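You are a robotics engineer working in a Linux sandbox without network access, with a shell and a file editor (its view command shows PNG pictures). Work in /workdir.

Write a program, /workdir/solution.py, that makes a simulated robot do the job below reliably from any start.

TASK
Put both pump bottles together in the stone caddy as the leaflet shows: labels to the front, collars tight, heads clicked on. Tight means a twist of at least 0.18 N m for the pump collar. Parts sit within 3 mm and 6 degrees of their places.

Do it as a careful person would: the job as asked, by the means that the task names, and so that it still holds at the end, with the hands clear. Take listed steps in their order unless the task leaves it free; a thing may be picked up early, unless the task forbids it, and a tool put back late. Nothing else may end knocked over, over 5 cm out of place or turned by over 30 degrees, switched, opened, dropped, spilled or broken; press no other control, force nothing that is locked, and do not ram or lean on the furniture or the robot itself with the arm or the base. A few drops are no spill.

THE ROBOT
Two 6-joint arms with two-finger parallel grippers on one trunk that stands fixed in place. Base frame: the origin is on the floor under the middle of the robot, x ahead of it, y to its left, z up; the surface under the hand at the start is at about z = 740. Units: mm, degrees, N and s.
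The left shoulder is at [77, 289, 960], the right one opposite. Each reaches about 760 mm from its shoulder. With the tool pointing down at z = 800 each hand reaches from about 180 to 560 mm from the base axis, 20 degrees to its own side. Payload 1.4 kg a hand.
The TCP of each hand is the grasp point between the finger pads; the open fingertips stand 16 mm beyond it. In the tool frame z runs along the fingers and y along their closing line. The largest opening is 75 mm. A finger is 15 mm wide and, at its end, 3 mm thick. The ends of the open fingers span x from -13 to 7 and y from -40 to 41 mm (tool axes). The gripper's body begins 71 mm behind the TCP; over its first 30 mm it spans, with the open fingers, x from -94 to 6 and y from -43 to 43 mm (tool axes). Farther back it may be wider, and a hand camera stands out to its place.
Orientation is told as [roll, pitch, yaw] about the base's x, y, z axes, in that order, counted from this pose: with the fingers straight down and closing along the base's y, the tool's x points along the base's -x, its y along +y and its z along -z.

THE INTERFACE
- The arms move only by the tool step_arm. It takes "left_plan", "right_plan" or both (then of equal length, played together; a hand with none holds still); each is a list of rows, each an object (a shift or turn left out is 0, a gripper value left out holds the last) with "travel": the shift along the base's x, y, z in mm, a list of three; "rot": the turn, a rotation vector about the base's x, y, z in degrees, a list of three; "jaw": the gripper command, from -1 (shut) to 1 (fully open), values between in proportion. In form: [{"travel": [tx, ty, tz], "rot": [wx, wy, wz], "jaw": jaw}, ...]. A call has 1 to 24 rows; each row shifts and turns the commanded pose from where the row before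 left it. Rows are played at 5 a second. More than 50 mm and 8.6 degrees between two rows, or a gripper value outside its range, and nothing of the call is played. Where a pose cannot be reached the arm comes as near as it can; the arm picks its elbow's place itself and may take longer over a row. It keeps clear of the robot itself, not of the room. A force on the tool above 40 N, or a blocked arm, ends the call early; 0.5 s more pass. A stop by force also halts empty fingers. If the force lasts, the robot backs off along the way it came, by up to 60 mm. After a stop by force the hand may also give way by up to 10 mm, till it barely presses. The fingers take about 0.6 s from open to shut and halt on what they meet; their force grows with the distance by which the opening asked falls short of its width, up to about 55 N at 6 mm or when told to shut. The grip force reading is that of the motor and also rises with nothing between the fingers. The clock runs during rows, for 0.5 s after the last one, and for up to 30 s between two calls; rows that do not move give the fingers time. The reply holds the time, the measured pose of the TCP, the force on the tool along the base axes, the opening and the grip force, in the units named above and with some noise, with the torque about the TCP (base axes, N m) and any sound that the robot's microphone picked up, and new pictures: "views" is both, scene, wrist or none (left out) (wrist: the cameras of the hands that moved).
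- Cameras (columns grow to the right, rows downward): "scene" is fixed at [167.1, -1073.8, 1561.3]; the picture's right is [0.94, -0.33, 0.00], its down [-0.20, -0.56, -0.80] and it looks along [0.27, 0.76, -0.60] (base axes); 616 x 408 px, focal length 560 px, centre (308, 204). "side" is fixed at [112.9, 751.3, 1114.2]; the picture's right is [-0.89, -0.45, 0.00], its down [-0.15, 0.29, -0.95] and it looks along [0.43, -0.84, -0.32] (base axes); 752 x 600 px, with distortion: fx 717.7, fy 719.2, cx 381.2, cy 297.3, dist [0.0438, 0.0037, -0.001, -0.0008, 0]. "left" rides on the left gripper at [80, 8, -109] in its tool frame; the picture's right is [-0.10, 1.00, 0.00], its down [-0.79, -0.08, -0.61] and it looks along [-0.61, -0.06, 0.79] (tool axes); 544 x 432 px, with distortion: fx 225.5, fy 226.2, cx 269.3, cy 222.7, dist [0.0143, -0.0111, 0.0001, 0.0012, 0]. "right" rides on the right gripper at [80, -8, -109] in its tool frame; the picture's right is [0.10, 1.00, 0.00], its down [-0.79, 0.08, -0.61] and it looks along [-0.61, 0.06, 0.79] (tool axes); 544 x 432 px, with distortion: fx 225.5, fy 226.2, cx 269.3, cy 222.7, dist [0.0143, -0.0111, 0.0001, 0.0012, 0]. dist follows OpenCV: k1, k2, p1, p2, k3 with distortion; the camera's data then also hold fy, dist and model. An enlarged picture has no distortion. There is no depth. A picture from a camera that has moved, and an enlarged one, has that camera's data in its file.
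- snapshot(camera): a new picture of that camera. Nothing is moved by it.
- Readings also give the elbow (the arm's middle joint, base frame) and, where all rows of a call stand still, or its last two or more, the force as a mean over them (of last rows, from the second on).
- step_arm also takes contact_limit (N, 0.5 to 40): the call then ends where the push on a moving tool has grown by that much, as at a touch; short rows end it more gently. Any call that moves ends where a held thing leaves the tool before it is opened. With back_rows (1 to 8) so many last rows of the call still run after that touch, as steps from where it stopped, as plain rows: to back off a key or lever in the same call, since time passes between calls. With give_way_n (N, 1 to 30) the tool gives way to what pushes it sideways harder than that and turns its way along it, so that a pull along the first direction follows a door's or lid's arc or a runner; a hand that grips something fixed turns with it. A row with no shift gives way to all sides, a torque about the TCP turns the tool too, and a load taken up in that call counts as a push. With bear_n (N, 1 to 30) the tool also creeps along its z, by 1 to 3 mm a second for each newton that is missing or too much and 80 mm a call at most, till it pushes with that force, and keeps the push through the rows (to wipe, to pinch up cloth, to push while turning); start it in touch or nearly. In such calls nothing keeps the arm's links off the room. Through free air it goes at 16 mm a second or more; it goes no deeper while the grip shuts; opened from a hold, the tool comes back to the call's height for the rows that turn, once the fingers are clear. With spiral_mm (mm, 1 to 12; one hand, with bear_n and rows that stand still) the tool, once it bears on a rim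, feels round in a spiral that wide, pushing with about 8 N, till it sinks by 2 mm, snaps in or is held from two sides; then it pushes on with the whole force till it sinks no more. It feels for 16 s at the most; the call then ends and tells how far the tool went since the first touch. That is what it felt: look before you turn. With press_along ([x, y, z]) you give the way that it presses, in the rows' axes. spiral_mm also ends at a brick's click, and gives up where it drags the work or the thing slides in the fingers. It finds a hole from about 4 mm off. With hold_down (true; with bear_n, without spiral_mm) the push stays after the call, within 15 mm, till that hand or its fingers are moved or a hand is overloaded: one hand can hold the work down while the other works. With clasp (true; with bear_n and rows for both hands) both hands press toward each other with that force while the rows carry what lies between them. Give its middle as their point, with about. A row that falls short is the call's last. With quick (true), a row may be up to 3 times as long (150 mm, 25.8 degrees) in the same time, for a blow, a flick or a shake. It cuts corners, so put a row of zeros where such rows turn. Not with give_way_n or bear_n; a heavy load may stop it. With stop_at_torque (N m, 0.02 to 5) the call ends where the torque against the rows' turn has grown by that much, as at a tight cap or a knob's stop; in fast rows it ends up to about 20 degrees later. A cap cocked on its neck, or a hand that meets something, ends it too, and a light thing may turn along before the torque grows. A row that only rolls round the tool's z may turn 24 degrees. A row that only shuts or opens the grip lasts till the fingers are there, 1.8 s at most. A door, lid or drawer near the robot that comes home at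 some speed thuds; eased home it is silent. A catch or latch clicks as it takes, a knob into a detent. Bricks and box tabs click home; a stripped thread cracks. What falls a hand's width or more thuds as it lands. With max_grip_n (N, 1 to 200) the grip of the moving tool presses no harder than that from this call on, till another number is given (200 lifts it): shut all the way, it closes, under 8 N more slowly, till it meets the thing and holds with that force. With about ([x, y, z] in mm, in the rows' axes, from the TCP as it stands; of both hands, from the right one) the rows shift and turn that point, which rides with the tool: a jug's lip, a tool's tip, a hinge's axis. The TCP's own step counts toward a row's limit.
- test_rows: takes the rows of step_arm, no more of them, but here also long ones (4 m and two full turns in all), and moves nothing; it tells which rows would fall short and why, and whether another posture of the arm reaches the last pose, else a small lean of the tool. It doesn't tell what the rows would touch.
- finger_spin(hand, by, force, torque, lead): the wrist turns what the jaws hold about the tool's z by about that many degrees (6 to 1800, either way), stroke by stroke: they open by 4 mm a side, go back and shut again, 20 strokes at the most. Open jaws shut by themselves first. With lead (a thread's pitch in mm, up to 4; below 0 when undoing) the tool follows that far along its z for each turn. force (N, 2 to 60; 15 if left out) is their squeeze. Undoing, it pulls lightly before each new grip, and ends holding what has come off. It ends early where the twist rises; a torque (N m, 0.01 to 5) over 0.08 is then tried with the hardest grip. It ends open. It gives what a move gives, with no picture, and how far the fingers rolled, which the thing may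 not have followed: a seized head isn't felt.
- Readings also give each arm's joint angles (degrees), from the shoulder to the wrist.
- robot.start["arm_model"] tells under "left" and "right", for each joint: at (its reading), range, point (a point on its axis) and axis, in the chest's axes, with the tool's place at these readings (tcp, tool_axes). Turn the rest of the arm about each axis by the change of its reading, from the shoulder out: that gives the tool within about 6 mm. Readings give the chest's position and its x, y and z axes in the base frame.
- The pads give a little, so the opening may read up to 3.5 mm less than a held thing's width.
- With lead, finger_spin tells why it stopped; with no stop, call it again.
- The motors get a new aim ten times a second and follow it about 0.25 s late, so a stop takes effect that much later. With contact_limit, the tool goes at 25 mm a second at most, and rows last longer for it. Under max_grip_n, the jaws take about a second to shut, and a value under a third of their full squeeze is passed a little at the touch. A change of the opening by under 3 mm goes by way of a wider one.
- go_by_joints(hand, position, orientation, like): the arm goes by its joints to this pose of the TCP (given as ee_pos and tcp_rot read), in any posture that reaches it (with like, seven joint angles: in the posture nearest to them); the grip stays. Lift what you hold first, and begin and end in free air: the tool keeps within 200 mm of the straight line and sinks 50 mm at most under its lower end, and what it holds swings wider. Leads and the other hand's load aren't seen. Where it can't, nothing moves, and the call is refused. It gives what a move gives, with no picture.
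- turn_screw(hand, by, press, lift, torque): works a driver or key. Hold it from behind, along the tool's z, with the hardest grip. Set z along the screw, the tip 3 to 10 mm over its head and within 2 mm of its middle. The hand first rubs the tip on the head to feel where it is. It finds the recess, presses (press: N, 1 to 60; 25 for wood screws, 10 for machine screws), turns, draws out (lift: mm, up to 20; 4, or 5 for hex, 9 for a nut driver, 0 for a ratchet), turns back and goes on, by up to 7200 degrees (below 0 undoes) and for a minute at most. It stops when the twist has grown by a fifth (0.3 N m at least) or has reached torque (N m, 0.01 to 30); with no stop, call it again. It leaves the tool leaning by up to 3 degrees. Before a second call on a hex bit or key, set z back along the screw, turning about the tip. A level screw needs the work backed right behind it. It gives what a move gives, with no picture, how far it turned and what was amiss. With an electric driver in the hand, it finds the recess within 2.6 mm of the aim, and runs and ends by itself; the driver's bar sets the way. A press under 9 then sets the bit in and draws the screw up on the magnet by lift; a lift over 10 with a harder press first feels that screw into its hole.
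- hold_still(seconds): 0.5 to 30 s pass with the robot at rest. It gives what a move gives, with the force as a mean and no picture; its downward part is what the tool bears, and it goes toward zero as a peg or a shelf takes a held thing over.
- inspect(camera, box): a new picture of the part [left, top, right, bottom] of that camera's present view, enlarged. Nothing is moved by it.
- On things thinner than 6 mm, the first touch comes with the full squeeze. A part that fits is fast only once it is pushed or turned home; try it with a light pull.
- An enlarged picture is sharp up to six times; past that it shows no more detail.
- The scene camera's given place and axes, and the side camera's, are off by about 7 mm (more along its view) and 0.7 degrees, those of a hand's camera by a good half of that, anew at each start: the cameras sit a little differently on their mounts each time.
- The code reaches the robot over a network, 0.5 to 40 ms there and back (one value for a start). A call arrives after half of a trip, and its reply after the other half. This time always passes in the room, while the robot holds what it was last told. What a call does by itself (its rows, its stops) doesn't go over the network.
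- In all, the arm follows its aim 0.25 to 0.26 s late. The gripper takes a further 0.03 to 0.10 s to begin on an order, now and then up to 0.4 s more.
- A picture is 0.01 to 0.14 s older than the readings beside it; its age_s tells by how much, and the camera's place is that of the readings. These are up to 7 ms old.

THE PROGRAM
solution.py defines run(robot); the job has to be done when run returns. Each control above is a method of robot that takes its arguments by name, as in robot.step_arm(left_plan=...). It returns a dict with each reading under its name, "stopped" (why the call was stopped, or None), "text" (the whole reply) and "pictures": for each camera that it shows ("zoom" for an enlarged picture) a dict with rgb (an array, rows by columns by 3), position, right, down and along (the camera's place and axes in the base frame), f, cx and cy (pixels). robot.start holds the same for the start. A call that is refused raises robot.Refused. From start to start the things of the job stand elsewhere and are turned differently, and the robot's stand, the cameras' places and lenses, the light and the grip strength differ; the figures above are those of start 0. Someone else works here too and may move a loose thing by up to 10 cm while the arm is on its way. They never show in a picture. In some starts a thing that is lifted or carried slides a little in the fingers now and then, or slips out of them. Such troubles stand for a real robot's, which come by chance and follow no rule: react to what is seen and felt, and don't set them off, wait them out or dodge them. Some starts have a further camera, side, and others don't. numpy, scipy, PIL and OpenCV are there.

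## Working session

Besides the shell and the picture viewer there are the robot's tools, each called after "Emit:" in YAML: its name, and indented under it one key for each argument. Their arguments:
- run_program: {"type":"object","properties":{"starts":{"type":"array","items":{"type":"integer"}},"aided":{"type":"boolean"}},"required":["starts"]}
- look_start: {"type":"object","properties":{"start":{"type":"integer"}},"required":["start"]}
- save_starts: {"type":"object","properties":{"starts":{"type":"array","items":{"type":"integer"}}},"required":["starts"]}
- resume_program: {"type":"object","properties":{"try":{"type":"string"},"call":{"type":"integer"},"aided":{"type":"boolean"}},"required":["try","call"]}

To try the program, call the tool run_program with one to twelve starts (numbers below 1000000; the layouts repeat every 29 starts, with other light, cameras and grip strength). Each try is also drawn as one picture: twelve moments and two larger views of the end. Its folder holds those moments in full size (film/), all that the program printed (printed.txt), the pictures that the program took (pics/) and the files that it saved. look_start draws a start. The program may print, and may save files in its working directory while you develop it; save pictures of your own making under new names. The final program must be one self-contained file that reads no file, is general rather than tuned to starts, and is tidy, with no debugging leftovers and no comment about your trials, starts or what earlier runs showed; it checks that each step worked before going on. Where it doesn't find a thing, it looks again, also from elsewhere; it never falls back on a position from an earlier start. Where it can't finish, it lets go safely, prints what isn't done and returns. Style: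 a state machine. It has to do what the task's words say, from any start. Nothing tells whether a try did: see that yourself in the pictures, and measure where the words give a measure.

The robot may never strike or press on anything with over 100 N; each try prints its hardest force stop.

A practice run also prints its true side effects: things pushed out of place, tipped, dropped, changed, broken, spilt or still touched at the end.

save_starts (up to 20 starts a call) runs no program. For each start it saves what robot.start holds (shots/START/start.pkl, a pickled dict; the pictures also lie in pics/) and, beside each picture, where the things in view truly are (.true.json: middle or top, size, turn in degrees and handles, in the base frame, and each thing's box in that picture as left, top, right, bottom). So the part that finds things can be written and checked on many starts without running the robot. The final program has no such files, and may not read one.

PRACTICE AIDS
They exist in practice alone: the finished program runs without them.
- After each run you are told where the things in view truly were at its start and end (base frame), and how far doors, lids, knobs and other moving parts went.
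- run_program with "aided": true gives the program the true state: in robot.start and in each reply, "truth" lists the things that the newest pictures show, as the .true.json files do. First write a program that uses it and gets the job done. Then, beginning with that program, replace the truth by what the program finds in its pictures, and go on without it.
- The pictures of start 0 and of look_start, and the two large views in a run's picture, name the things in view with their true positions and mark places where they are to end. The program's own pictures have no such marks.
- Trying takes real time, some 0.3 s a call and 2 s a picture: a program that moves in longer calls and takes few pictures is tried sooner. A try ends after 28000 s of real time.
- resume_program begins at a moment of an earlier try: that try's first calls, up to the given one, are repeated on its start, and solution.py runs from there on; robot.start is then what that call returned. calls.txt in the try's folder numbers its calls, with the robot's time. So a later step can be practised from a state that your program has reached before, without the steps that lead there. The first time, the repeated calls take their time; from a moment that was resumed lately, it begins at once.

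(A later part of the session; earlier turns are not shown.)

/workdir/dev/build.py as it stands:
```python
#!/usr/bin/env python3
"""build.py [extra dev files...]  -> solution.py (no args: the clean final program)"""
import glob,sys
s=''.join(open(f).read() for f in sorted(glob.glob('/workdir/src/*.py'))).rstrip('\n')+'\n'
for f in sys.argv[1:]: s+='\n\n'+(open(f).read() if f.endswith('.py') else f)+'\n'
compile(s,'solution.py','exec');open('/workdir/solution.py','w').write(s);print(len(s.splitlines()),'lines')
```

Emit:
run_program:
  starts: [290042,290043,290045,290046,290048,290049,290051,290054,290055,290061,290067,290070]
  aided: true

```text
start 290042: the program ran to its end; ended at 836 s after 674 calls; force stops 0; side effects: none; picture: runs/063_start290042/film.png
truly, at the start (base frame, mm): stone caddy middle [388.0, 32.0, 756.0], turned 155.0 degrees; hand wash bottle middle [433.0, 211.0, 794.0], turned -94.0 degrees; pump barrel middle [526.0, 226.0, 752.0], turned 47.0 degrees; pump spring middle [443.0, -144.0, 753.0], turned -78.0 degrees; pump piston middle [424.0, -313.0, 764.0], turned -139.0 degrees; dish soap bottle middle [585.0, 320.0, 794.0], turned -135.0 degrees; pump barrel middle [380.0, -218.0, 752.0], turned -94.0 degrees; pump spring middle [459.0, -96.0, 753.0], turned -84.0 degrees; pump piston middle [316.0, -98.0, 764.0], turned -3.0 degrees; pump collar middle [344.0, 164.0, 755.0], turned -76.0 degrees; pump head middle [431.0, 295.0, 752.0], turned 32.0 degrees; pump collar middle [327.0, 270.0, 755.0], turned -62.0 degrees; pump head middle [383.0, 376.0, 752.0], turned -115.0 degrees; pump stand middle [522.0, -215.0, 778.0], turned -90.0 degrees
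truly, at the end (base frame, mm): stone caddy middle [388.0, 32.0, 756.0], turned 155.0 degrees; hand wash bottle middle [436.0, 10.0, 802.0], turned 154.0 degrees; pump barrel middle [436.0, 10.0, 815.0], turned -9.0 degrees; pump piston middle [342.0, 53.0, 880.0], turned -85.0 degrees; dish soap bottle middle [341.0, 53.0, 802.0], turned 154.0 degrees; pump barrel middle [342.0, 53.0, 815.0], turned 74.0 degrees; pump piston middle [436.0, 10.0, 880.0], turned -87.0 degrees; pump collar middle [341.0, 53.0, 858.0], turned 36.0 degrees; pump head middle [441.0, 19.0, 906.0], turned 156.0 degrees; pump collar middle [436.0, 10.0, 858.0], turned -120.0 degrees; pump head middle [346.0, 63.0, 906.0], turned 155.0 degrees; pump stand middle [522.0, -215.0, 778.0], turned -90.0 degrees
Setback in carry: the left arm was stopped: the held thing left the tool (injected).
Setback in carry: the left arm was stopped: the held thing left the tool (injected).
Both pump bottles are put together.

start 290043: the program ran to its end; ended at 842 s after 692 calls; force stops 0; side effects: none; picture: runs/063_start290043/film.png
truly, at the start (base frame, mm): stone caddy middle [534.0, -132.0, 756.0], turned 121.0 degrees; hand wash bottle middle [451.0, 47.0, 794.0], turned -61.0 degrees; pump barrel middle [473.0, -348.0, 751.0], turned -165.0 degrees; pump spring middle [477.0, -495.0, 753.0], turned 44.0 degrees; pump piston middle [314.0, -168.0, 764.0], turned 25.0 degrees; dish soap bottle middle [616.0, 57.0, 794.0], turned -145.0 degrees; pump barrel middle [383.0, -461.0, 751.0], turned -91.0 degrees; pump spring middle [390.0, -358.0, 753.0], turned 35.0 degrees; pump piston middle [430.0, -558.0, 764.0], turned 106.0 degrees; pump collar middle [361.0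, -79.0, 755.0], turned -119.0 degrees; pump head middle [467.0, 167.0, 752.0], turned -33.0 degrees; pump collar middle [350.0, 137.0, 755.0], turned -86.0 degrees; pump head middle [361.0, 241.0, 752.0], turned -69.0 degrees; pump stand middle [572.0, -365.0, 778.0], turned -90.0 degrees
truly, at the end (base frame, mm): stone caddy middle [534.0, -132.0, 756.0], turned 121.0 degrees; hand wash bottle middle [561.0, -177.0, 802.0], turned 120.0 degrees; pump piston middle [508.0, -88.0, 880.0], turned 11.0 degrees; dish soap bottle middle [508.0, -88.0, 802.0], turned 121.0 degrees; pump piston middle [560.0, -177.0, 880.0], turned -177.0 degrees; pump collar middle [508.0, -88.0, 858.0], turned -110.0 degrees; pump head middle [569.0, -172.0, 906.0], turned 120.0 degrees; pump collar middle [561.0, -177.0, 858.0], turned -95.0 degrees; pump head middle [516.0, -83.0, 906.0], turned 122.0 degrees; pump stand middle [572.0, -365.0, 778.0], turned -90.0 degrees
Setback in carry: the right arm was stopped: the held thing left the tool (injected).
Setback in carry: the left arm has no free way.
Setback in carry: the left arm has no free way.
Setback in carry: the left arm was stopped: the held thing left the tool (injected).
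Both pump bottles are put together.

start 290045: the program ran to its end; ended at 702 s after 530 calls; force stops 0; side effects: none; picture: runs/063_start290045/film.png
truly, at the start (base frame, mm): stone caddy middle [475.0, -58.0, 756.0], turned 171.0 degrees; hand wash bottle middle [533.0, 92.0, 794.0], turned -119.0 degrees; pump barrel middle [664.0, -385.0, 752.0], turned 168.0 degrees; pump spring middle [585.0, -190.0, 753.0], turned 56.0 degrees; pump piston middle [326.0, -370.0, 764.0], turned -49.0 degrees; dish soap bottle middle [511.0, 190.0, 794.0], turned -94.0 degrees; pump barrel middle [533.0, -470.0, 752.0], turned 104.0 degrees; pump spring middle [308.0, -170.0, 753.0], turned 170.0 degrees; pump piston middle [457.0, -416.0, 764.0], turned -117.0 degrees; pump collar middle [413.0, 59.0, 755.0], turned 20.0 degrees; pump head middle [527.0, 261.0, 752.0], turned -94.0 degrees; pump collar middle [324.0, 159.0, 755.0], turned -106.0 degrees; pump head middle [488.0, 350.0, 752.0], turned -60.0 degrees; pump stand middle [572.0, -315.0, 778.0], turned -90.0 degrees
truly, at the end (base frame, mm): stone caddy middle [475.0, -58.0, 756.0], turned 171.0 degrees; hand wash bottle middle [526.0, -66.0, 802.0], turned 171.0 degrees; pump barrel middle [526.0, -66.0, 815.0], turned -177.0 degrees; pump piston middle [525.0, -65.0, 880.0], turned 71.0 degrees; dish soap bottle middle [423.0, -50.0, 802.0], turned 172.0 degrees; pump barrel middle [422.0, -50.0, 815.0], turned 161.0 degrees; pump collar middle [413.0, 59.0, 755.0], turned 20.0 degrees; pump head middle [527.0, 261.0, 752.0], turned -94.0 degrees; pump collar middle [324.0, 159.0, 755.0], turned -106.0 degrees; pump head middle [488.0, 350.0, 752.0], turned -60.0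 degrees; pump stand middle [572.0, -315.0, 778.0], turned -90.0 degrees
Setback in carry: the right arm was stopped: the held thing left the tool (injected).
Not done: the collar is not in place on the amber side; the head is not in place on the amber side; the piston is not in place on the green side; the collar is not in place on the green side; the head is not in place on the green side.

start 290046: the program ran to its end; ended at 833 s after 674 calls; force stops 0; side effects: none; picture: runs/063_start290046/film.png
truly, at the start (base frame, mm): stone caddy middle [470.0, 30.0, 756.0], turned -159.0 degrees; hand wash bottle middle [522.0, 192.0, 794.0], turned 163.0 degrees; pump barrel middle [639.0, 56.0, 752.0], turned -29.0 degrees; pump spring middle [522.0, -109.0, 753.0], turned -113.0 degrees; pump piston middle [441.0, -285.0, 764.0], turned 115.0 degrees; dish soap bottle middle [579.0, 309.0, 794.0], turned -129.0 degrees; pump barrel middle [421.0, -200.0, 752.0], turned 165.0 degrees; pump spring middle [461.0, -109.0, 753.0], turned 169.0 degrees; pump piston middle [629.0, -360.0, 764.0], turned -99.0 degrees; pump collar middle [358.0, 177.0, 755.0], turned -113.0 degrees; pump head middle [459.0, 301.0, 752.0], turned -102.0 degrees; pump collar middle [388.0, 271.0, 755.0], turned -107.0 degrees; pump head middle [468.0, 384.0, 752.0], turned -65.0 degrees; pump stand middle [572.0, -215.0, 778.0], turned -90.0 degrees
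truly, at the end (base frame, mm): stone caddy middle [470.0, 30.0, 756.0], turned -159.0 degrees; hand wash bottle middle [519.0, 48.0, 802.0], turned -160.0 degrees; pump piston middle [519.0, 48.0, 880.0], turned 116.0 degrees; dish soap bottle middle [422.0, 11.0, 802.0], turned -160.0 degrees; pump piston middle [421.0, 11.0, 880.0], turned -98.0 degrees; pump collar middle [422.0, 11.0, 858.0], turned -154.0 degrees; pump head middle [418.0, 21.0, 906.0], turned -160.0 degrees; pump collar middle [519.0, 48.0, 858.0], turned 111.0 degrees; pump head middle [515.0, 58.0, 906.0], turned -159.0 degrees; pump stand middle [572.0, -215.0, 778.0], turned -90.0 degrees
Setback in carry: the left arm was stopped: the held thing left the tool (injected).
Setback in carry: the left arm was stopped: the held thing left the tool (injected).
Both pump bottles are put together.

start 290048: the program ran to its end; ended at 942 s after 765 calls; force stops 0; side effects: none; picture: runs/063_start290048/film.png
truly, at the start (base frame, mm): stone caddy middle [427.0, -218.0, 756.0], turned -101.0 degrees; hand wash bottle middle [537.0, -65.0, 794.0], turned 84.0 degrees; pump barrel middle [599.0, -220.0, 752.0], turned 110.0 degrees; pump spring middle [541.0, -508.0, 753.0], turned 127.0 degrees; pump piston middle [321.0, -433.0, 764.0], turned -21.0 degrees; dish soap bottle middle [460.0, 78.0, 794.0], turned 148.0 degrees; pump barrel middle [411.0, -490.0, 752.0], turned 161.0 degrees; pump spring middle [509.0, -436.0, 753.0], turned 50.0 degrees; pump piston middle [555.0, -582.0, 764.0], turned -175.0 degrees; pump collar middle [380.0, -41.0, 755.0], turned 60.0 degrees; pump head middle [440.0, 169.0, 752.0], turned -102.0 degrees; pump collar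 middle [353.0, 112.0, 755.0], turned 142.0 degrees; pump head middle [330.0, 254.0, 752.0], turned -89.0 degrees
truly, at the end (base frame, mm): stone caddy middle [427.0, -218.0, 756.0], turned -101.0 degrees; hand wash bottle middle [437.0, -166.0, 802.0], turned -102.0 degrees; pump spring middle [438.0, -166.0, 843.0], turned -64.0 degrees; pump piston middle [437.0, -166.0, 880.0], turned -44.0 degrees; dish soap bottle middle [418.0, -269.0, 802.0], turned -102.0 degrees; pump spring middle [419.0, -268.0, 843.0], turned 26.0 degrees; pump piston middle [418.0, -269.0, 880.0], turned 148.0 degrees; pump collar middle [418.0, -269.0, 858.0], turned -50.0 degrees; pump head middle [426.0, -164.0, 906.0], turned -100.0 degrees; pump collar middle [437.0, -166.0, 858.0], turned 46.0 degrees; pump head middle [408.0, -266.0, 906.0], turned -101.0 degrees; pump stand middle [572.0, -367.0, 778.0], turned -90.0 degrees
Setback in carry: the right arm was stopped: the held thing left the tool (injected).
Setback in approach: the collar is not where it was.
Setback in carry: the right arm was stopped: the held thing left the tool (injected).
Both pump bottles are put together.

start 290049: the program ran to its end; ended at 1028 s after 838 calls; force stops 0; side effects: none; picture: runs/063_start290049/film.png
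truly, at the start (base frame, mm): stone caddy middle [417.0, -187.0, 756.0], turned -1.0 degrees; hand wash bottle middle [676.0, 36.0, 794.0], turned -84.0 degrees; pump barrel middle [493.0, 34.0, 752.0], turned 35.0 degrees; pump spring middle [531.0, -104.0, 753.0], turned 158.0 degrees; pump piston middle [645.0, -285.0, 764.0], turned 91.0 degrees; dish soap bottle middle [595.0, 112.0, 794.0], turned -93.0 degrees; pump barrel middle [615.0, -163.0, 752.0], turned 62.0 degrees; pump spring middle [395.0, -6.0, 753.0], turned -121.0 degrees; pump piston middle [314.0, -272.0, 764.0], turned -79.0 degrees; pump collar middle [338.0, 31.0, 755.0], turned -72.0 degrees; pump head middle [506.0, 137.0, 752.0], turned -20.0 degrees; pump collar middle [338.0, 101.0, 755.0], turned -76.0 degrees; pump head middle [443.0, 278.0, 752.0], turned -124.0 degrees; pump stand middle [572.0, -365.0, 778.0], turned -90.0 degrees
truly, at the end (base frame, mm): stone caddy middle [417.0, -187.0, 756.0], turned 0.0 degrees; hand wash bottle middle [365.0, -187.0, 802.0], turned -2.0 degrees; pump barrel middle [469.0, -187.0, 815.0], turned 52.0 degrees; pump spring middle [365.0, -187.0, 843.0], turned 113.0 degrees; pump piston middle [469.0, -187.0, 880.0], turned 90.0 degrees; dish soap bottle middle [469.0, -188.0, 802.0], turned -2.0 degrees; pump barrel middle [365.0, -187.0, 815.0], turned -3.0 degrees; pump spring middle [470.0, -188.0, 843.0], turned 137.0 degrees; pump piston middle [365.0, -186.0, 880.0], turned -71.0 degrees; pump collar middle [365.0, -187.0, 858.0], turned -70.0 degrees; pump head middle [469.0, -198.0, 906.0], turned -1.0 degrees; pump collar middle [469.0, -188.0, 858.0], turned -78.0 degrees; pump head middle [365.0, -197.0, 906.0], turned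 0.0 degrees; pump stand middle [572.0, -365.0, 778.0], turned -90.0 degrees
Setback in carry: the right arm was stopped: the held thing left the tool (injected).
Setback in carry: the right arm was stopped: the held thing left the tool (injected).
Setback in approach: the collar is not where it was.
Setback in approach: the collar is not where it was.
Setback in insert: the collar does not go in.
Setback in insert: the collar does not go in.
Setback in set_down: the collar did not stay where it was put.
Both pump bottles are put together.

start 290051: the program ran to its end; ended at 739 s after 604 calls; force stops 0; side effects: none; picture: runs/063_start290051/film.png
truly, at the start (base frame, mm): stone caddy middle [440.0, -28.0, 756.0], turned -74.0 degrees; hand wash bottle middle [471.0, 157.0, 794.0], turned -108.0 degrees; pump barrel middle [403.0, -241.0, 752.0], turned 7.0 degrees; pump spring middle [412.0, -351.0, 753.0], turned -4.0 degrees; pump piston middle [377.0, -458.0, 764.0], turned 43.0 degrees; dish soap bottle middle [498.0, 265.0, 794.0], turned -109.0 degrees; pump barrel middle [293.0, -46.0, 752.0], turned 36.0 degrees; pump spring middle [342.0, -385.0, 753.0], turned 158.0 degrees; pump piston middle [448.0, -225.0, 764.0], turned 168.0 degrees; pump collar middle [370.0, 165.0, 755.0], turned -102.0 degrees; pump head middle [298.0, 257.0, 752.0], turned -100.0 degrees; pump collar middle [306.0, 196.0, 755.0], turned 87.0 degrees; pump head middle [414.0, 284.0, 752.0], turned 24.0 degrees; pump stand middle [522.0, -265.0, 778.0], turned -90.0 degrees
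truly, at the end (base frame, mm): stone caddy middle [440.0, -28.0, 756.0], turned -74.0 degrees; hand wash bottle middle [426.0, 22.0, 802.0], turned -76.0 degrees; pump barrel middle [425.0, 22.0, 815.0], turned -100.0 degrees; pump spring middle [425.0, 21.0, 843.0], turned 55.0 degrees; pump piston middle [454.0, -78.0, 880.0], turned 59.0 degrees; dish soap bottle middle [454.0, -78.0, 802.0], turned -76.0 degrees; pump barrel middle [454.0, -78.0, 815.0], turned 41.0 degrees; pump spring middle [452.0, -79.0, 843.0], turned 147.0 degrees; pump piston middle [425.0, 22.0, 880.0], turned 177.0 degrees; pump collar middle [454.0, -78.0, 858.0], turned -180.0 degrees; pump head middle [415.0, 19.0, 906.0], turned -74.0 degrees; pump collar middle [426.0, 22.0, 858.0], turned 38.0 degrees; pump head middle [443.0, -81.0, 906.0], turned -75.0 degrees; pump stand middle [522.0, -265.0, 778.0], turned -90.0 degrees
Setback in carry: the left arm was stopped: the held thing left the tool (injected).
Setback in carry: the right arm was stopped: the held thing left the tool (injected).
Both pump bottles are put together.

start 290054: the program ran to its end; ended at 994 s after 798 calls; force stops 0; side effects: none; picture: runs/063_start290054/film.png
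truly, at the start (base frame, mm): stone caddy middle [528.0, -166.0, 756.0], turned 42.0 degrees; hand wash bottle middle [651.0, 52.0, 794.0], turned 73.0 degrees; pump barrel middle [324.0, -343.0, 752.0], turned 6.0 degrees; pump spring middle [404.0, -20.0, 753.0], turned 127.0 degrees; pump piston middle [389.0, -137.0, 764.0], turned -44.0 degrees; dish soap bottle middle [476.0, 32.0, 794.0], turned -77.0 degrees; pump barrel middle [409.0, -442.0, 752.0], turned -25.0 degrees; pump spring middle [652.0, -342.0, 753.0], turned -26.0 degrees; pump piston middle [388.0, -304.0, 764.0], turned -83.0 degrees; pump collar middle [346.0, -4.0, 755.0], turned -66.0 degrees; pump head middle [360.0, 178.0, 752.0], turned -80.0 degrees; pump collar middle [322.0, 75.0, 755.0], turned -103.0 degrees; pump head middle [469.0, 271.0, 752.0], turned -108.0 degrees; pump stand middle [572.0, -365.0, 778.0], turned -90.0 degrees
truly, at the end (base frame, mm): stone caddy middle [528.0, -166.0, 756.0], turned 42.0 degrees; hand wash bottle middle [490.0, -201.0, 802.0], turned 40.0 degrees; pump barrel middle [490.0, -201.0, 815.0], turned 40.0 degrees; pump spring middle [489.0, -202.0, 843.0], turned -101.0 degrees; pump piston middle [568.0, -132.0, 880.0], turned -65.0 degrees; dish soap bottle middle [568.0, -132.0, 802.0], turned 40.0 degrees; pump barrel middle [568.0, -132.0, 815.0], turned 61.0 degrees; pump piston middle [490.0, -201.0, 880.0], turned -20.0 degrees; pump collar middle [568.0, -132.0, 858.0], turned -166.0 degrees; pump head middle [574.0, -140.0, 906.0], turned 40.0 degrees; pump collar middle [490.0, -201.0, 858.0], turned 78.0 degrees; pump head middle [497.0, -209.0, 906.0], turned 41.0 degrees; pump stand middle [572.0, -365.0, 778.0], turned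 -90.0 degrees
Setback in carry: the right arm was stopped: the held thing left the tool (injected).
Setback in approach: the green is not where it was.
Setback in carry: the right arm was stopped: the held thing left the tool (injected).
Both pump bottles are put together.

start 290055: the program ran to its end; ended at 993 s after 770 calls; force stops 0; side effects: none; picture: runs/063_start290055/film.png
truly, at the start (base frame, mm): stone caddy middle [462.0, 7.0, 756.0], turned -80.0 degrees; hand wash bottle middle [608.0, 123.0, 794.0], turned -111.0 degrees; pump barrel middle [389.0, -190.0, 752.0], turned -138.0 degrees; pump spring middle [462.0, -244.0, 753.0], turned 149.0 degrees; pump piston middle [507.0, -158.0, 764.0], turned -43.0 degrees; dish soap bottle middle [527.0, 344.0, 794.0], turned -124.0 degrees; pump barrel middle [576.0, -74.0, 752.0], turned 178.0 degrees; pump spring middle [654.0, -293.0, 753.0], turned -133.0 degrees; pump piston middle [518.0, -366.0, 764.0], turned -76.0 degrees; pump collar middle [336.0, 132.0, 755.0], turned -121.0 degrees; pump head middle [372.0, 344.0, 752.0], turned -90.0 degrees; pump collar middle [383.0, 226.0, 755.0], turned -116.0 degrees; pump head middle [497.0, 435.0, 752.0], turned -63.0 degrees; pump stand middle [572.0, -215.0, 778.0], turned -90.0 degrees
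truly, at the end (base frame, mm): stone caddy middle [462.0, 7.0, 756.0], turned -80.0 degrees; hand wash bottle middle [453.0, 59.0, 802.0], turned -82.0 degrees; pump piston middle [472.0, -44.0, 880.0], turned -117.0 degrees; dish soap bottle middle [471.0, -44.0, 802.0], turned -81.0 degrees; pump piston middle [454.0, 59.0, 880.0], turned -29.0 degrees; pump collar middle [471.0, -44.0, 858.0], turned 155.0 degrees; pump head middle [443.0, 57.0, 906.0], turned -80.0 degrees; pump collar middle [453.0, 59.0, 858.0], turned 141.0 degrees; pump head middle [461.0, -46.0, 906.0], turned -80.0 degrees; pump stand middle [572.0, -215.0, 778.0], turned -90.0 degrees
Setback in carry: the right arm was stopped: the held thing left the tool (injected).
Setback in carry: the left arm was stopped: the held thing left the tool (injected).
Both pump bottles are put together.

start 290061: the program ran to its end; ended at 765 s after 634 calls; force stops 0; side effects: none; picture: runs/063_start290061/film.png
truly, at the start (base frame, mm): stone caddy middle [436.0, -164.0, 756.0], turned -100.0 degrees; hand wash bottle middle [540.0, 73.0, 794.0], turned -48.0 degrees; pump barrel middle [704.0, -369.0, 752.0], turned 164.0 degrees; pump spring middle [398.0, -343.0, 753.0], turned 76.0 degrees; pump piston middle [556.0, -578.0, 764.0], turned 12.0 degrees; dish soap bottle middle [583.0, 197.0, 794.0], turned -106.0 degrees; pump barrel middle [353.0, -462.0, 751.0], turned 18.0 degrees; pump spring middle [291.0, -450.0, 753.0], turned -45.0 degrees; pump piston middle [347.0, -345.0, 764.0], turned -124.0 degrees; pump collar middle [398.0, -10.0, 755.0], turned -117.0 degrees; pump head middle [327.0, 97.0, 752.0], turned -51.0 degrees; pump collar middle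 [422.0, 69.0, 755.0], turned -59.0 degrees; pump head middle [350.0, 211.0, 752.0], turned -81.0 degrees; pump stand middle [572.0, -365.0, 778.0], turned -90.0 degrees
truly, at the end (base frame, mm): stone caddy middle [436.0, -164.0, 756.0], turned -100.0 degrees; hand wash bottle middle [445.0, -113.0, 802.0], turned -101.0 degrees; pump barrel middle [445.0, -113.0, 815.0], turned 13.0 degrees; pump spring middle [446.0, -115.0, 843.0], turned 32.0 degrees; pump piston middle [446.0, -113.0, 880.0], turned -20.0 degrees; dish soap bottle middle [427.0, -216.0, 802.0], turned -100.0 degrees; pump barrel middle [427.0, -216.0, 815.0], turned 37.0 degrees; pump piston middle [427.0, -216.0, 880.0], turned 125.0 degrees; pump collar middle [445.0, -113.0, 858.0], turned 163.0 degrees; pump head middle [435.0, -112.0, 906.0], turned -100.0 degrees; pump collar middle [427.0, -216.0, 858.0], turned 170.0 degrees; pump head middle [417.0, -214.0, 905.0], turned -98.0 degrees; pump stand middle [572.0, -365.0, 778.0], turned -90.0 degrees
Setback in carry: the right arm was stopped: the held thing left the tool (injected).
Both pump bottles are put together.

start 290067: the program ran to its end; ended at 783 s after 626 calls; force stops 0; side effects: none; picture: runs/063_start290067/film.png
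truly, at the start (base frame, mm): stone caddy middle [514.0, -137.0, 756.0], turned -94.0 degrees; hand wash bottle middle [650.0, 68.0, 794.0], turned -49.0 degrees; pump barrel middle [505.0, -426.0, 752.0], turned -121.0 degrees; pump spring middle [363.0, -125.0, 753.0], turned 5.0 degrees; pump piston middle [628.0, -188.0, 764.0], turned -141.0 degrees; dish soap bottle middle [555.0, 156.0, 794.0], turned -70.0 degrees; pump barrel middle [369.0, -391.0, 751.0], turned 18.0 degrees; pump spring middle [599.0, -109.0, 753.0], turned -177.0 degrees; pump piston middle [412.0, -158.0, 764.0], turned -42.0 degrees; pump collar middle [401.0, 7.0, 755.0], turned -54.0 degrees; pump head middle [474.0, 189.0, 752.0], turned -157.0 degrees; pump collar middle [440.0, 105.0, 755.0], turned -50.0 degrees; pump head middle [579.0, 287.0, 752.0], turned -84.0 degrees
truly, at the end (base frame, mm): stone caddy middle [514.0, -137.0, 756.0], turned -94.0 degrees; hand wash bottle middle [517.0, -86.0, 802.0], turned -94.0 degrees; pump barrel middle [510.0, -189.0, 815.0], turned 164.0 degrees; pump spring middle [517.0, -84.0, 843.0], turned 90.0 degrees; pump piston middle [517.0, -86.0, 880.0], turned 125.0 degrees; dish soap bottle middle [510.0, -189.0, 802.0], turned -94.0 degrees; pump barrel middle [517.0, -86.0, 815.0], turned 45.0 degrees; pump spring middle [509.0, -190.0, 843.0], turned -152.0 degrees; pump piston middle [510.0, -189.0, 880.0], turned -137.0 degrees; pump collar middle [517.0, -86.0, 858.0], turned -23.0 degrees; pump head middle [500.0, -188.0, 905.0], turned -94.0 degrees; pump collar middle [510.0, -189.0, 858.0], turned -144.0 degrees; pump head middle [506.0, -85.0, 906.0], turned -94.0 degrees; pump stand middle [622.0, -365.0, 778.0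], turned -90.0 degrees
Setback in carry: the left arm was stopped: the held thing left the tool (injected).
Both pump bottles are put together.

start 290070: the program ran to its end; ended at 694 s after 550 calls; force stops 0; side effects: none; picture: runs/063_start290070/film.png
truly, at the start (base frame, mm): stone caddy middle [488.0, -163.0, 756.0], turned -89.0 degrees; hand wash bottle middle [627.0, -37.0, 794.0], turned -96.0 degrees; pump barrel middle [377.0, -396.0, 752.0], turned -176.0 degrees; pump spring middle [325.0, -591.0, 753.0], turned 92.0 degrees; pump piston middle [363.0, -237.0, 764.0], turned -159.0 degrees; dish soap bottle middle [649.0, 114.0, 794.0], turned -93.0 degrees; pump barrel middle [643.0, -251.0, 752.0], turned -85.0 degrees; pump spring middle [483.0, -303.0, 753.0], turned 56.0 degrees; pump piston middle [649.0, -308.0, 764.0], turned 20.0 degrees; pump collar middle [336.0, -65.0, 755.0], turned 40.0 degrees; pump head middle [451.0, 28.0, 752.0], turned -124.0 degrees; pump collar middle [336.0, 46.0, 755.0], turned -55.0 degrees; pump head middle [427.0, 198.0, 752.0], turned -117.0 degrees; pump stand middle [572.0, -415.0, 778.0], turned -90.0 degrees
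truly, at the end (base frame, mm): stone caddy middle [488.0, -163.0, 756.0], turned -89.0 degrees; hand wash bottle middle [488.0, -111.0, 802.0], turned -88.0 degrees; pump barrel middle [489.0, -215.0, 815.0], turned 30.0 degrees; pump spring middle [488.0, -110.0, 843.0], turned 141.0 degrees; pump piston middle [30.0, -172.0, 54.0], turned 78.0 degrees; dish soap bottle middle [489.0, -215.0, 802.0], turned -89.0 degrees; pump barrel middle [488.0, -111.0, 815.0], turned 107.0 degrees; pump piston middle [489.0, -215.0, 880.0], turned -29.0 degrees; pump collar middle [336.0, -65.0, 755.0], turned 40.0 degrees; pump head middle [451.0, 28.0, 752.0], turned -124.0 degrees; pump collar middle [336.0, 46.0, 755.0], turned -55.0 degrees; pump head middle [427.0, 198.0, 752.0], turned -117.0 degrees; pump stand middle [572.0, -415.0, 778.0], turned -90.0 degrees
Setback in grasp: the barrel has slipped from the fingers.
Setback in carry: the right arm was stopped: the held thing left the tool (injected).
Setback in confirm: the piston is not seen in its place.
Not done: the piston is not in place on the amber side; the collar is not in place on the amber side; the head is not in place on the amber side; the collar is not in place on the green side; the head is not in place on the green side.
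```

```bash
cd /workdir; mkdir -p old/v19; cp src/*.py old/v19/; python dev/build.py; cp solution.py old/solution_v19.py; W=190 dev/L 063_start290070 "FAULT|MOVE piston|SETBACK|SEAT pis" | head; W=190 dev/L 063_start290045 "FAULT|SETBACK|blob.*blue" | head -5;  W=190 dev/L 063_start290049 "FAULT..'col|MOVE collar|SETBACK|collar at" | sed -n '/FAULT/,$p' | head -50; W=220 dev/L 063_start290043 "MOVE|SETBACK" | grep -B2 -A2 "no free"
```

```text
2807 lines
[184 t173 c38] SETBACK grasp the barrel has slipped from the fingers
[308 t309 c76] MOVE piston green right hold 0 cost 0.4 final True lean 12.0 from [ 361. -234. 764.] to [ 487. -212.] pick [ 12. 23. 125. 27. -13. -67.]
[320 t334 c77] FAULT ['piston', 0.9] at [ 479.4 -212.2 924.1]
[320 t334 c77] SETBACK carry the right arm was stopped: the held thing left the tool (injected)
[374 t407 c93] MOVE piston green right hold 0 cost 1.33 final True lean 36.0 from [ 649. -303. 764.] to [ 487. -212.] pick [-0. 58. 68. 17. 4. 8.]
[402 t431 c94] SEAT piston [ 0.1 -0.4 108.1 0.7 0.1 61. ] tilt 0.69 False
[510 t634 c139] SETBACK confirm the piston is not seen in its place
[13 t3 c8] blob scene blue [ 316. -395.] 136 [('piston', 718, 0)]
[15 t3 c8] blob scene blue [ 449. -444.] 121 [('piston', 734, 0)]
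[301 t314 c75] FAULT ['piston', 0.45] at [ 552. -341.8 969.8]
[301 t314 c75] SETBACK carry the right arm was stopped: the held thing left the tool (injected)
[359 t386 c87] FAULT ['collar', 0.3] at [431.5 -3.7 875.4]
[359 t386 c87] SETBACK carry the right arm was stopped: the held thing left the tool (injected)
[367 t389 c87] collar at [489.4 47. 760.7] tilt 90.0 yaw 118.5 TRUE d=[1.4 6. 5.7] tilt 180 yaw -32.0
[371 t389 c90] MOVE collar green right hold 0 cost 0.55 final True lean 12.0 from [342. 101. 755.] to [ 473. -189.] pick [ 55. 60. 63. 47. -4. -17.]
[374 t394 c90] SETBACK approach the collar is not where it was
[380 t397 c91] collar at [393.6 67.9 754.7] tilt 0.0 yaw 11.9 TRUE d=[ 3.6 -0.1 -0.3] tilt 0 yaw -83.0
[382 t397 c91] collar at [489.4 46.9 760.7] tilt 90.0 yaw 114.4 TRUE d=[1.4 5.9 5.7] tilt 180 yaw -32.0
[385 t397 c92] collar at [393.5 67.8 754.7] tilt 0.0 yaw 12.6 TRUE d=[ 3.5 -0.2 -0.3] tilt 0 yaw -83.0
[387 t397 c93] collar at [489.3 46.9 760.6] tilt 90.0 yaw 128.6 TRUE d=[1.3 5.9 5.6] tilt 180 yaw -32.0
[389 t397 c94] MOVE collar green right hold 0 cost 1.52 final True lean 12.0 from [394. 68. 755.] to [ 473. -189.] pick [46. 61. 62. 53. 10. 69.]
[391 t404 c94] collar at [393.8 67.6 754.8] tilt 0.1 yaw 12.7 TRUE d=[ 3.8 -0.4 -0.2] tilt 0 yaw -83.0
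[394 t406 c94] collar at [392.4 68.2 754.8] tilt 0.1 yaw 12.5 TRUE d=[ 2.4 0.2 -0.2] tilt 0 yaw -83.0
[399 t410 c94] collar at [392.7 69.1 792.8] tilt 0.5 yaw 13.2 TRUE d=[2.7 0.1 0.8] tilt 0 yaw -82.0
[401 t413 c94] collar at [ 471.1 -189.3 939.4] tilt 0.5 yaw 30.1 TRUE d=[ 3.1 -0.3 1.4] tilt 0 yaw -65.0
[403 t414 c95] collar at [ 471.9 -189. 936.9] tilt 0.2 yaw 29.7 TRUE d=[ 3.9 -1. 1.9] tilt 0 yaw -65.0
[406 t416 c95] collar at [ 471.7 -189. 901.9] tilt 0.3 yaw 29.4 TRUE d=[ 3.7 -1. 1.9] tilt 0 yaw -66.0
[407 t416 c95] collar at [ 472. -188.8 901.6] tilt 0.2 yaw 29.5 TRUE d=[ 4. -0.8 1.6] tilt 0 yaw -66.0
[408 t416 c95] collar at [ 472. -188.9 901.1] tilt 0.4 yaw 29.9 TRUE d=[ 4. -0.9 1.1] tilt 0 yaw -66.0
[418 t432 c96] collar at [ 472.7 -188.5 865.3] tilt 0.1 yaw 29.5 TRUE d=[ 3.7 -0.5 1.3] tilt 0 yaw -66.0
[418 t432 c96] collar at [ 472.8 -188.5 865.5] tilt 0.4 yaw 29.7 TRUE d=[ 3.8 -0.5 1.5] tilt 0 yaw -66.0
[418 t432 c96] collar at [ 473. -189. 864.9] tilt 0.2 yaw 29.9 TRUE d=[ 4. -1. 0.9] tilt 0 yaw -66.0
[420 t437 c97] collar at [ 472.8 -188.8 864.9] tilt 0.2 yaw 29.8 TRUE d=[ 3.8 -0.8 0.9] tilt 0 yaw -66.0
[422 t438 c97] collar at [ 472.9 -188.8 864.9] tilt 0.3 yaw 29.8 TRUE d=[ 3.9 -0.8 0.9] tilt 0 yaw -66.0
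[424 t440 c97] collar at [ 473. -188.9 864.9] tilt 0.3 yaw 29.8 TRUE d=[ 4. -0.9 0.9] tilt 0 yaw -66.0
[473 t541 c97] collar at [ 472.7 -189. 858.7] tilt 0.3 yaw 29.6 TRUE d=[ 3.7 -1. 0.7] tilt 0 yaw -78.0
[473 t541 c98] collar at [ 472.7 -189.1 858.7] tilt 0.2 yaw 29.6 TRUE d=[ 3.7 -1.1 0.7] tilt 0 yaw -78.0
[475 t544 c98] MOVE collar amber right hold 0 cost 2.86 final True lean 78.0 from [489. 47. 761.] to [ 368. -188.] pick [ 48. 74. 41. 56. 18. -66.]
[480 t549 c100] SETBACK approach the collar is not where it was
[488 t553 c101] collar at [491.5 41.6 754.7] tilt 180.0 yaw 10.0 TRUE d=[ 3.5 0.6 -0.3] tilt 180 yaw -32.0
[492 t553 c102] collar at [491.5 41.6 754.7] tilt 180.0 yaw 9.9 TRUE d=[ 3.5 0.6 -0.3] tilt 180 yaw -32.0
[493 t553 c128] MOVE collar amber right hold 1 cost 5.57 final False lean -132.0 from [492. 42. 755.] to [370. -12.] pick [ 39. 49. 98. -13. 4. 4.]
[495 t584 c128] collar at [491.8 40.7 754.7] tilt 180.0 yaw 10.2 TRUE d=[ 3.8 -0.3 -0.3] tilt 180 yaw -32.0
[497 t585 c128] collar at [491.8 40.6 754.7] tilt 179.9 yaw 10.4 TRUE d=[ 3.8 -0.4 -0.3] tilt 180 yaw -32.0
[500 t587 c128] collar at [491.6 40.4 754.7] tilt 179.9 yaw 10.5 TRUE d=[ 3.6 -0.6 -0.3] tilt 180 yaw -32.0
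[504 t591 c128] collar at [491.1 40.1 793.7] tilt 178.5 yaw 10.5 TRUE d=[ 4.1 -0.9 1.7] tilt 180 yaw -32.0
[506 t594 c128] collar at [353.4 -19.8 798.3] tilt 112.1 yaw -30.1 TRUE d=[ 4.4 -1.8 0.3] tilt 114 yaw -96.0
[508 t596 c128] collar at [357.7 -7.8 767.7] tilt 112.3 yaw -29.3 TRUE d=[ 2.7 0.2 -0.3] tilt 114 yaw -97.0
[512 t599 c129] collar at [361.2 -4.2 760.6] tilt 112.2 yaw -29.1 TRUE d=[ 3.2 -2.2 -0.4] tilt 109 yaw -104.0
[512 t599 c130] MOVE collar amber right hold 0 cost 2.26 final True lean 78.0 from [361. -4. 761.] to [ 367. -189.] pick [ 62. 51. 95. 36. 34. -89.]
[515 t607 c130] collar at [360.3 -4.3 760.6] tilt 112.1 yaw -27.5 TRUE d=[ 2.3 -2.3 -0.4] tilt 109 yaw -104.0
[518 t609 c130] collar at [360.3 -4.2 760.5] tilt 112.1 yaw -27.2 TRUE d=[ 2.3 -2.2 -0.5] tilt 109 yaw -104.0
[522 t612 c130] collar at [360.3 -3.5 799.7] tilt 107.4 yaw -28.7 TRUE d=[ 2.3 -0.5 0.7] tilt 109 yaw -104.0
[525 t620 c130] collar at [ 367.6 -190.6 938.6] tilt 5.0 yaw 60.8 TRUE d=[ 2.6 -3.6 0.6] tilt 3 yaw 117.0
[527 t621 c130] collar at [ 367. -187.7 931.9] tilt 1.2 yaw 60.6 TRUE d=[ 2. -2.7 -0.1] tilt 2 yaw 116.0
[530 t623 c131] collar at [ 367.4 -188. 900.5] tilt 0.8 yaw 60.3 TRUE d=[ 2.4 -3. -0.5] tilt 2 yaw 116.0
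[534 t628 c131] collar at [ 366.8 -187.2 896. ] tilt 0.2 yaw 60.3 TRUE d=[ 1.8 -3.2 0. ] tilt 1 yaw 116.0
[538 t635 c131] collar at [ 367.1 -187.8 895.9] tilt 0.1 yaw 60.6 TRUE d=[ 2.1 -3.8 -0.1] tilt 1 yaw 116.0
[543 t643 c131] collar at [ 366.8 -186.6 898.6] tilt 0.3 yaw 60.6 TRUE d=[ 1.8 -3.6 -0.4] tilt 1 yaw 116.0
[550 t656 c132] collar at [ 368.1 -189. 877.7] tilt 1.2 yaw 60.5 TRUE d=[ 2.1 -4. -0.3] tilt 1 yaw 116.0
[555 t663 c132] collar at [ 369.8 -188.3 878.1] tilt 0.5 yaw 61.0 TRUE d=[ 1.8 -3.3 0.1] tilt 2 yaw 116.0
[121 t97 c40] MOVE amber amber left hold 2 cost 12.61 final False lean -77.85 from [297. -22. 772.] to [551. 240.] pick [-60. 39. 96. 43. -10. -98.]
[148 t138 c48] MOVE amber amber left hold 0 cost 1.55 final False lean -36.0 from [551. 238. 794.] to [351. 20.] pick [-23. 53. 70. 54. -34. 88.]
[158 t154 c48] SETBACK carry the left arm has no free way
[170 t157 c50] MOVE amber amber left hold 0 cost 1.56 final False lean -35.93 from [551. 238. 872.] to [351. 20.] pick [-24. 49. 60. 69. -35. 88.]
[170 t157 c50] SETBACK carry the left arm has no free way
[181 t161 c52] MOVE amber amber left hold 0 cost 2.55 final False lean -35.94 from [552. 237. 911.] to [351. 20.] pick [-24. 49. 52. 77. -35. 88.]
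[190 t176 c54] MOVE amber amber right hold 0 cost 0.11 final True lean 24.0 from [350. 20. 794.] to [ 556. -175.] pick [ 50. 26. 101. 26. 9. 25.]
```

```bash
cd /workdir; cmp solution.py old/solution_v19.py && echo same; wc -l solution.py; python dev/lint.py; ls runs | tail -5
```

```text
same
2807 solution.py
unused local hides eye
unused local hides points
unused local hides grow
unused local finger_pieces side
unused local finger_pieces gap
unused local starts off
unused local hand_balls gap
unused local hand_balls x
unused local __init__ along
unused local __init__ belief
unused local lost kinds
unused local occlusion ignore
unused local obstacles ignore
unused local steps at
unused local close_up least
unused local rocking placed
unused local skim start
unused local skim end
unused local detour all_picks
unused local detour keep_off
unused local detour present
unused local place_leaflet steps
unused local place_leaflet attitude
unused local place_leaflet votes
unused local genexpr step
unused local line_up others
unused local review bottle
unused globals {'run'}
attrs never stored ['as_rotvec', 'equations', 'as_matrix', '_replace', 'from_matrix', 'neighbors', 'Refused', 'simplices', 'from_euler', 'step_arm', 'go_by_joints', 'nsimplex', 'snapshot', 'inspect', 'as_euler']
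attrs never loaded []
lines 2807 >120: 0 >130: 0 max 120
063_start290054
063_start290055
063_start290061
063_start290067
063_start290070
```

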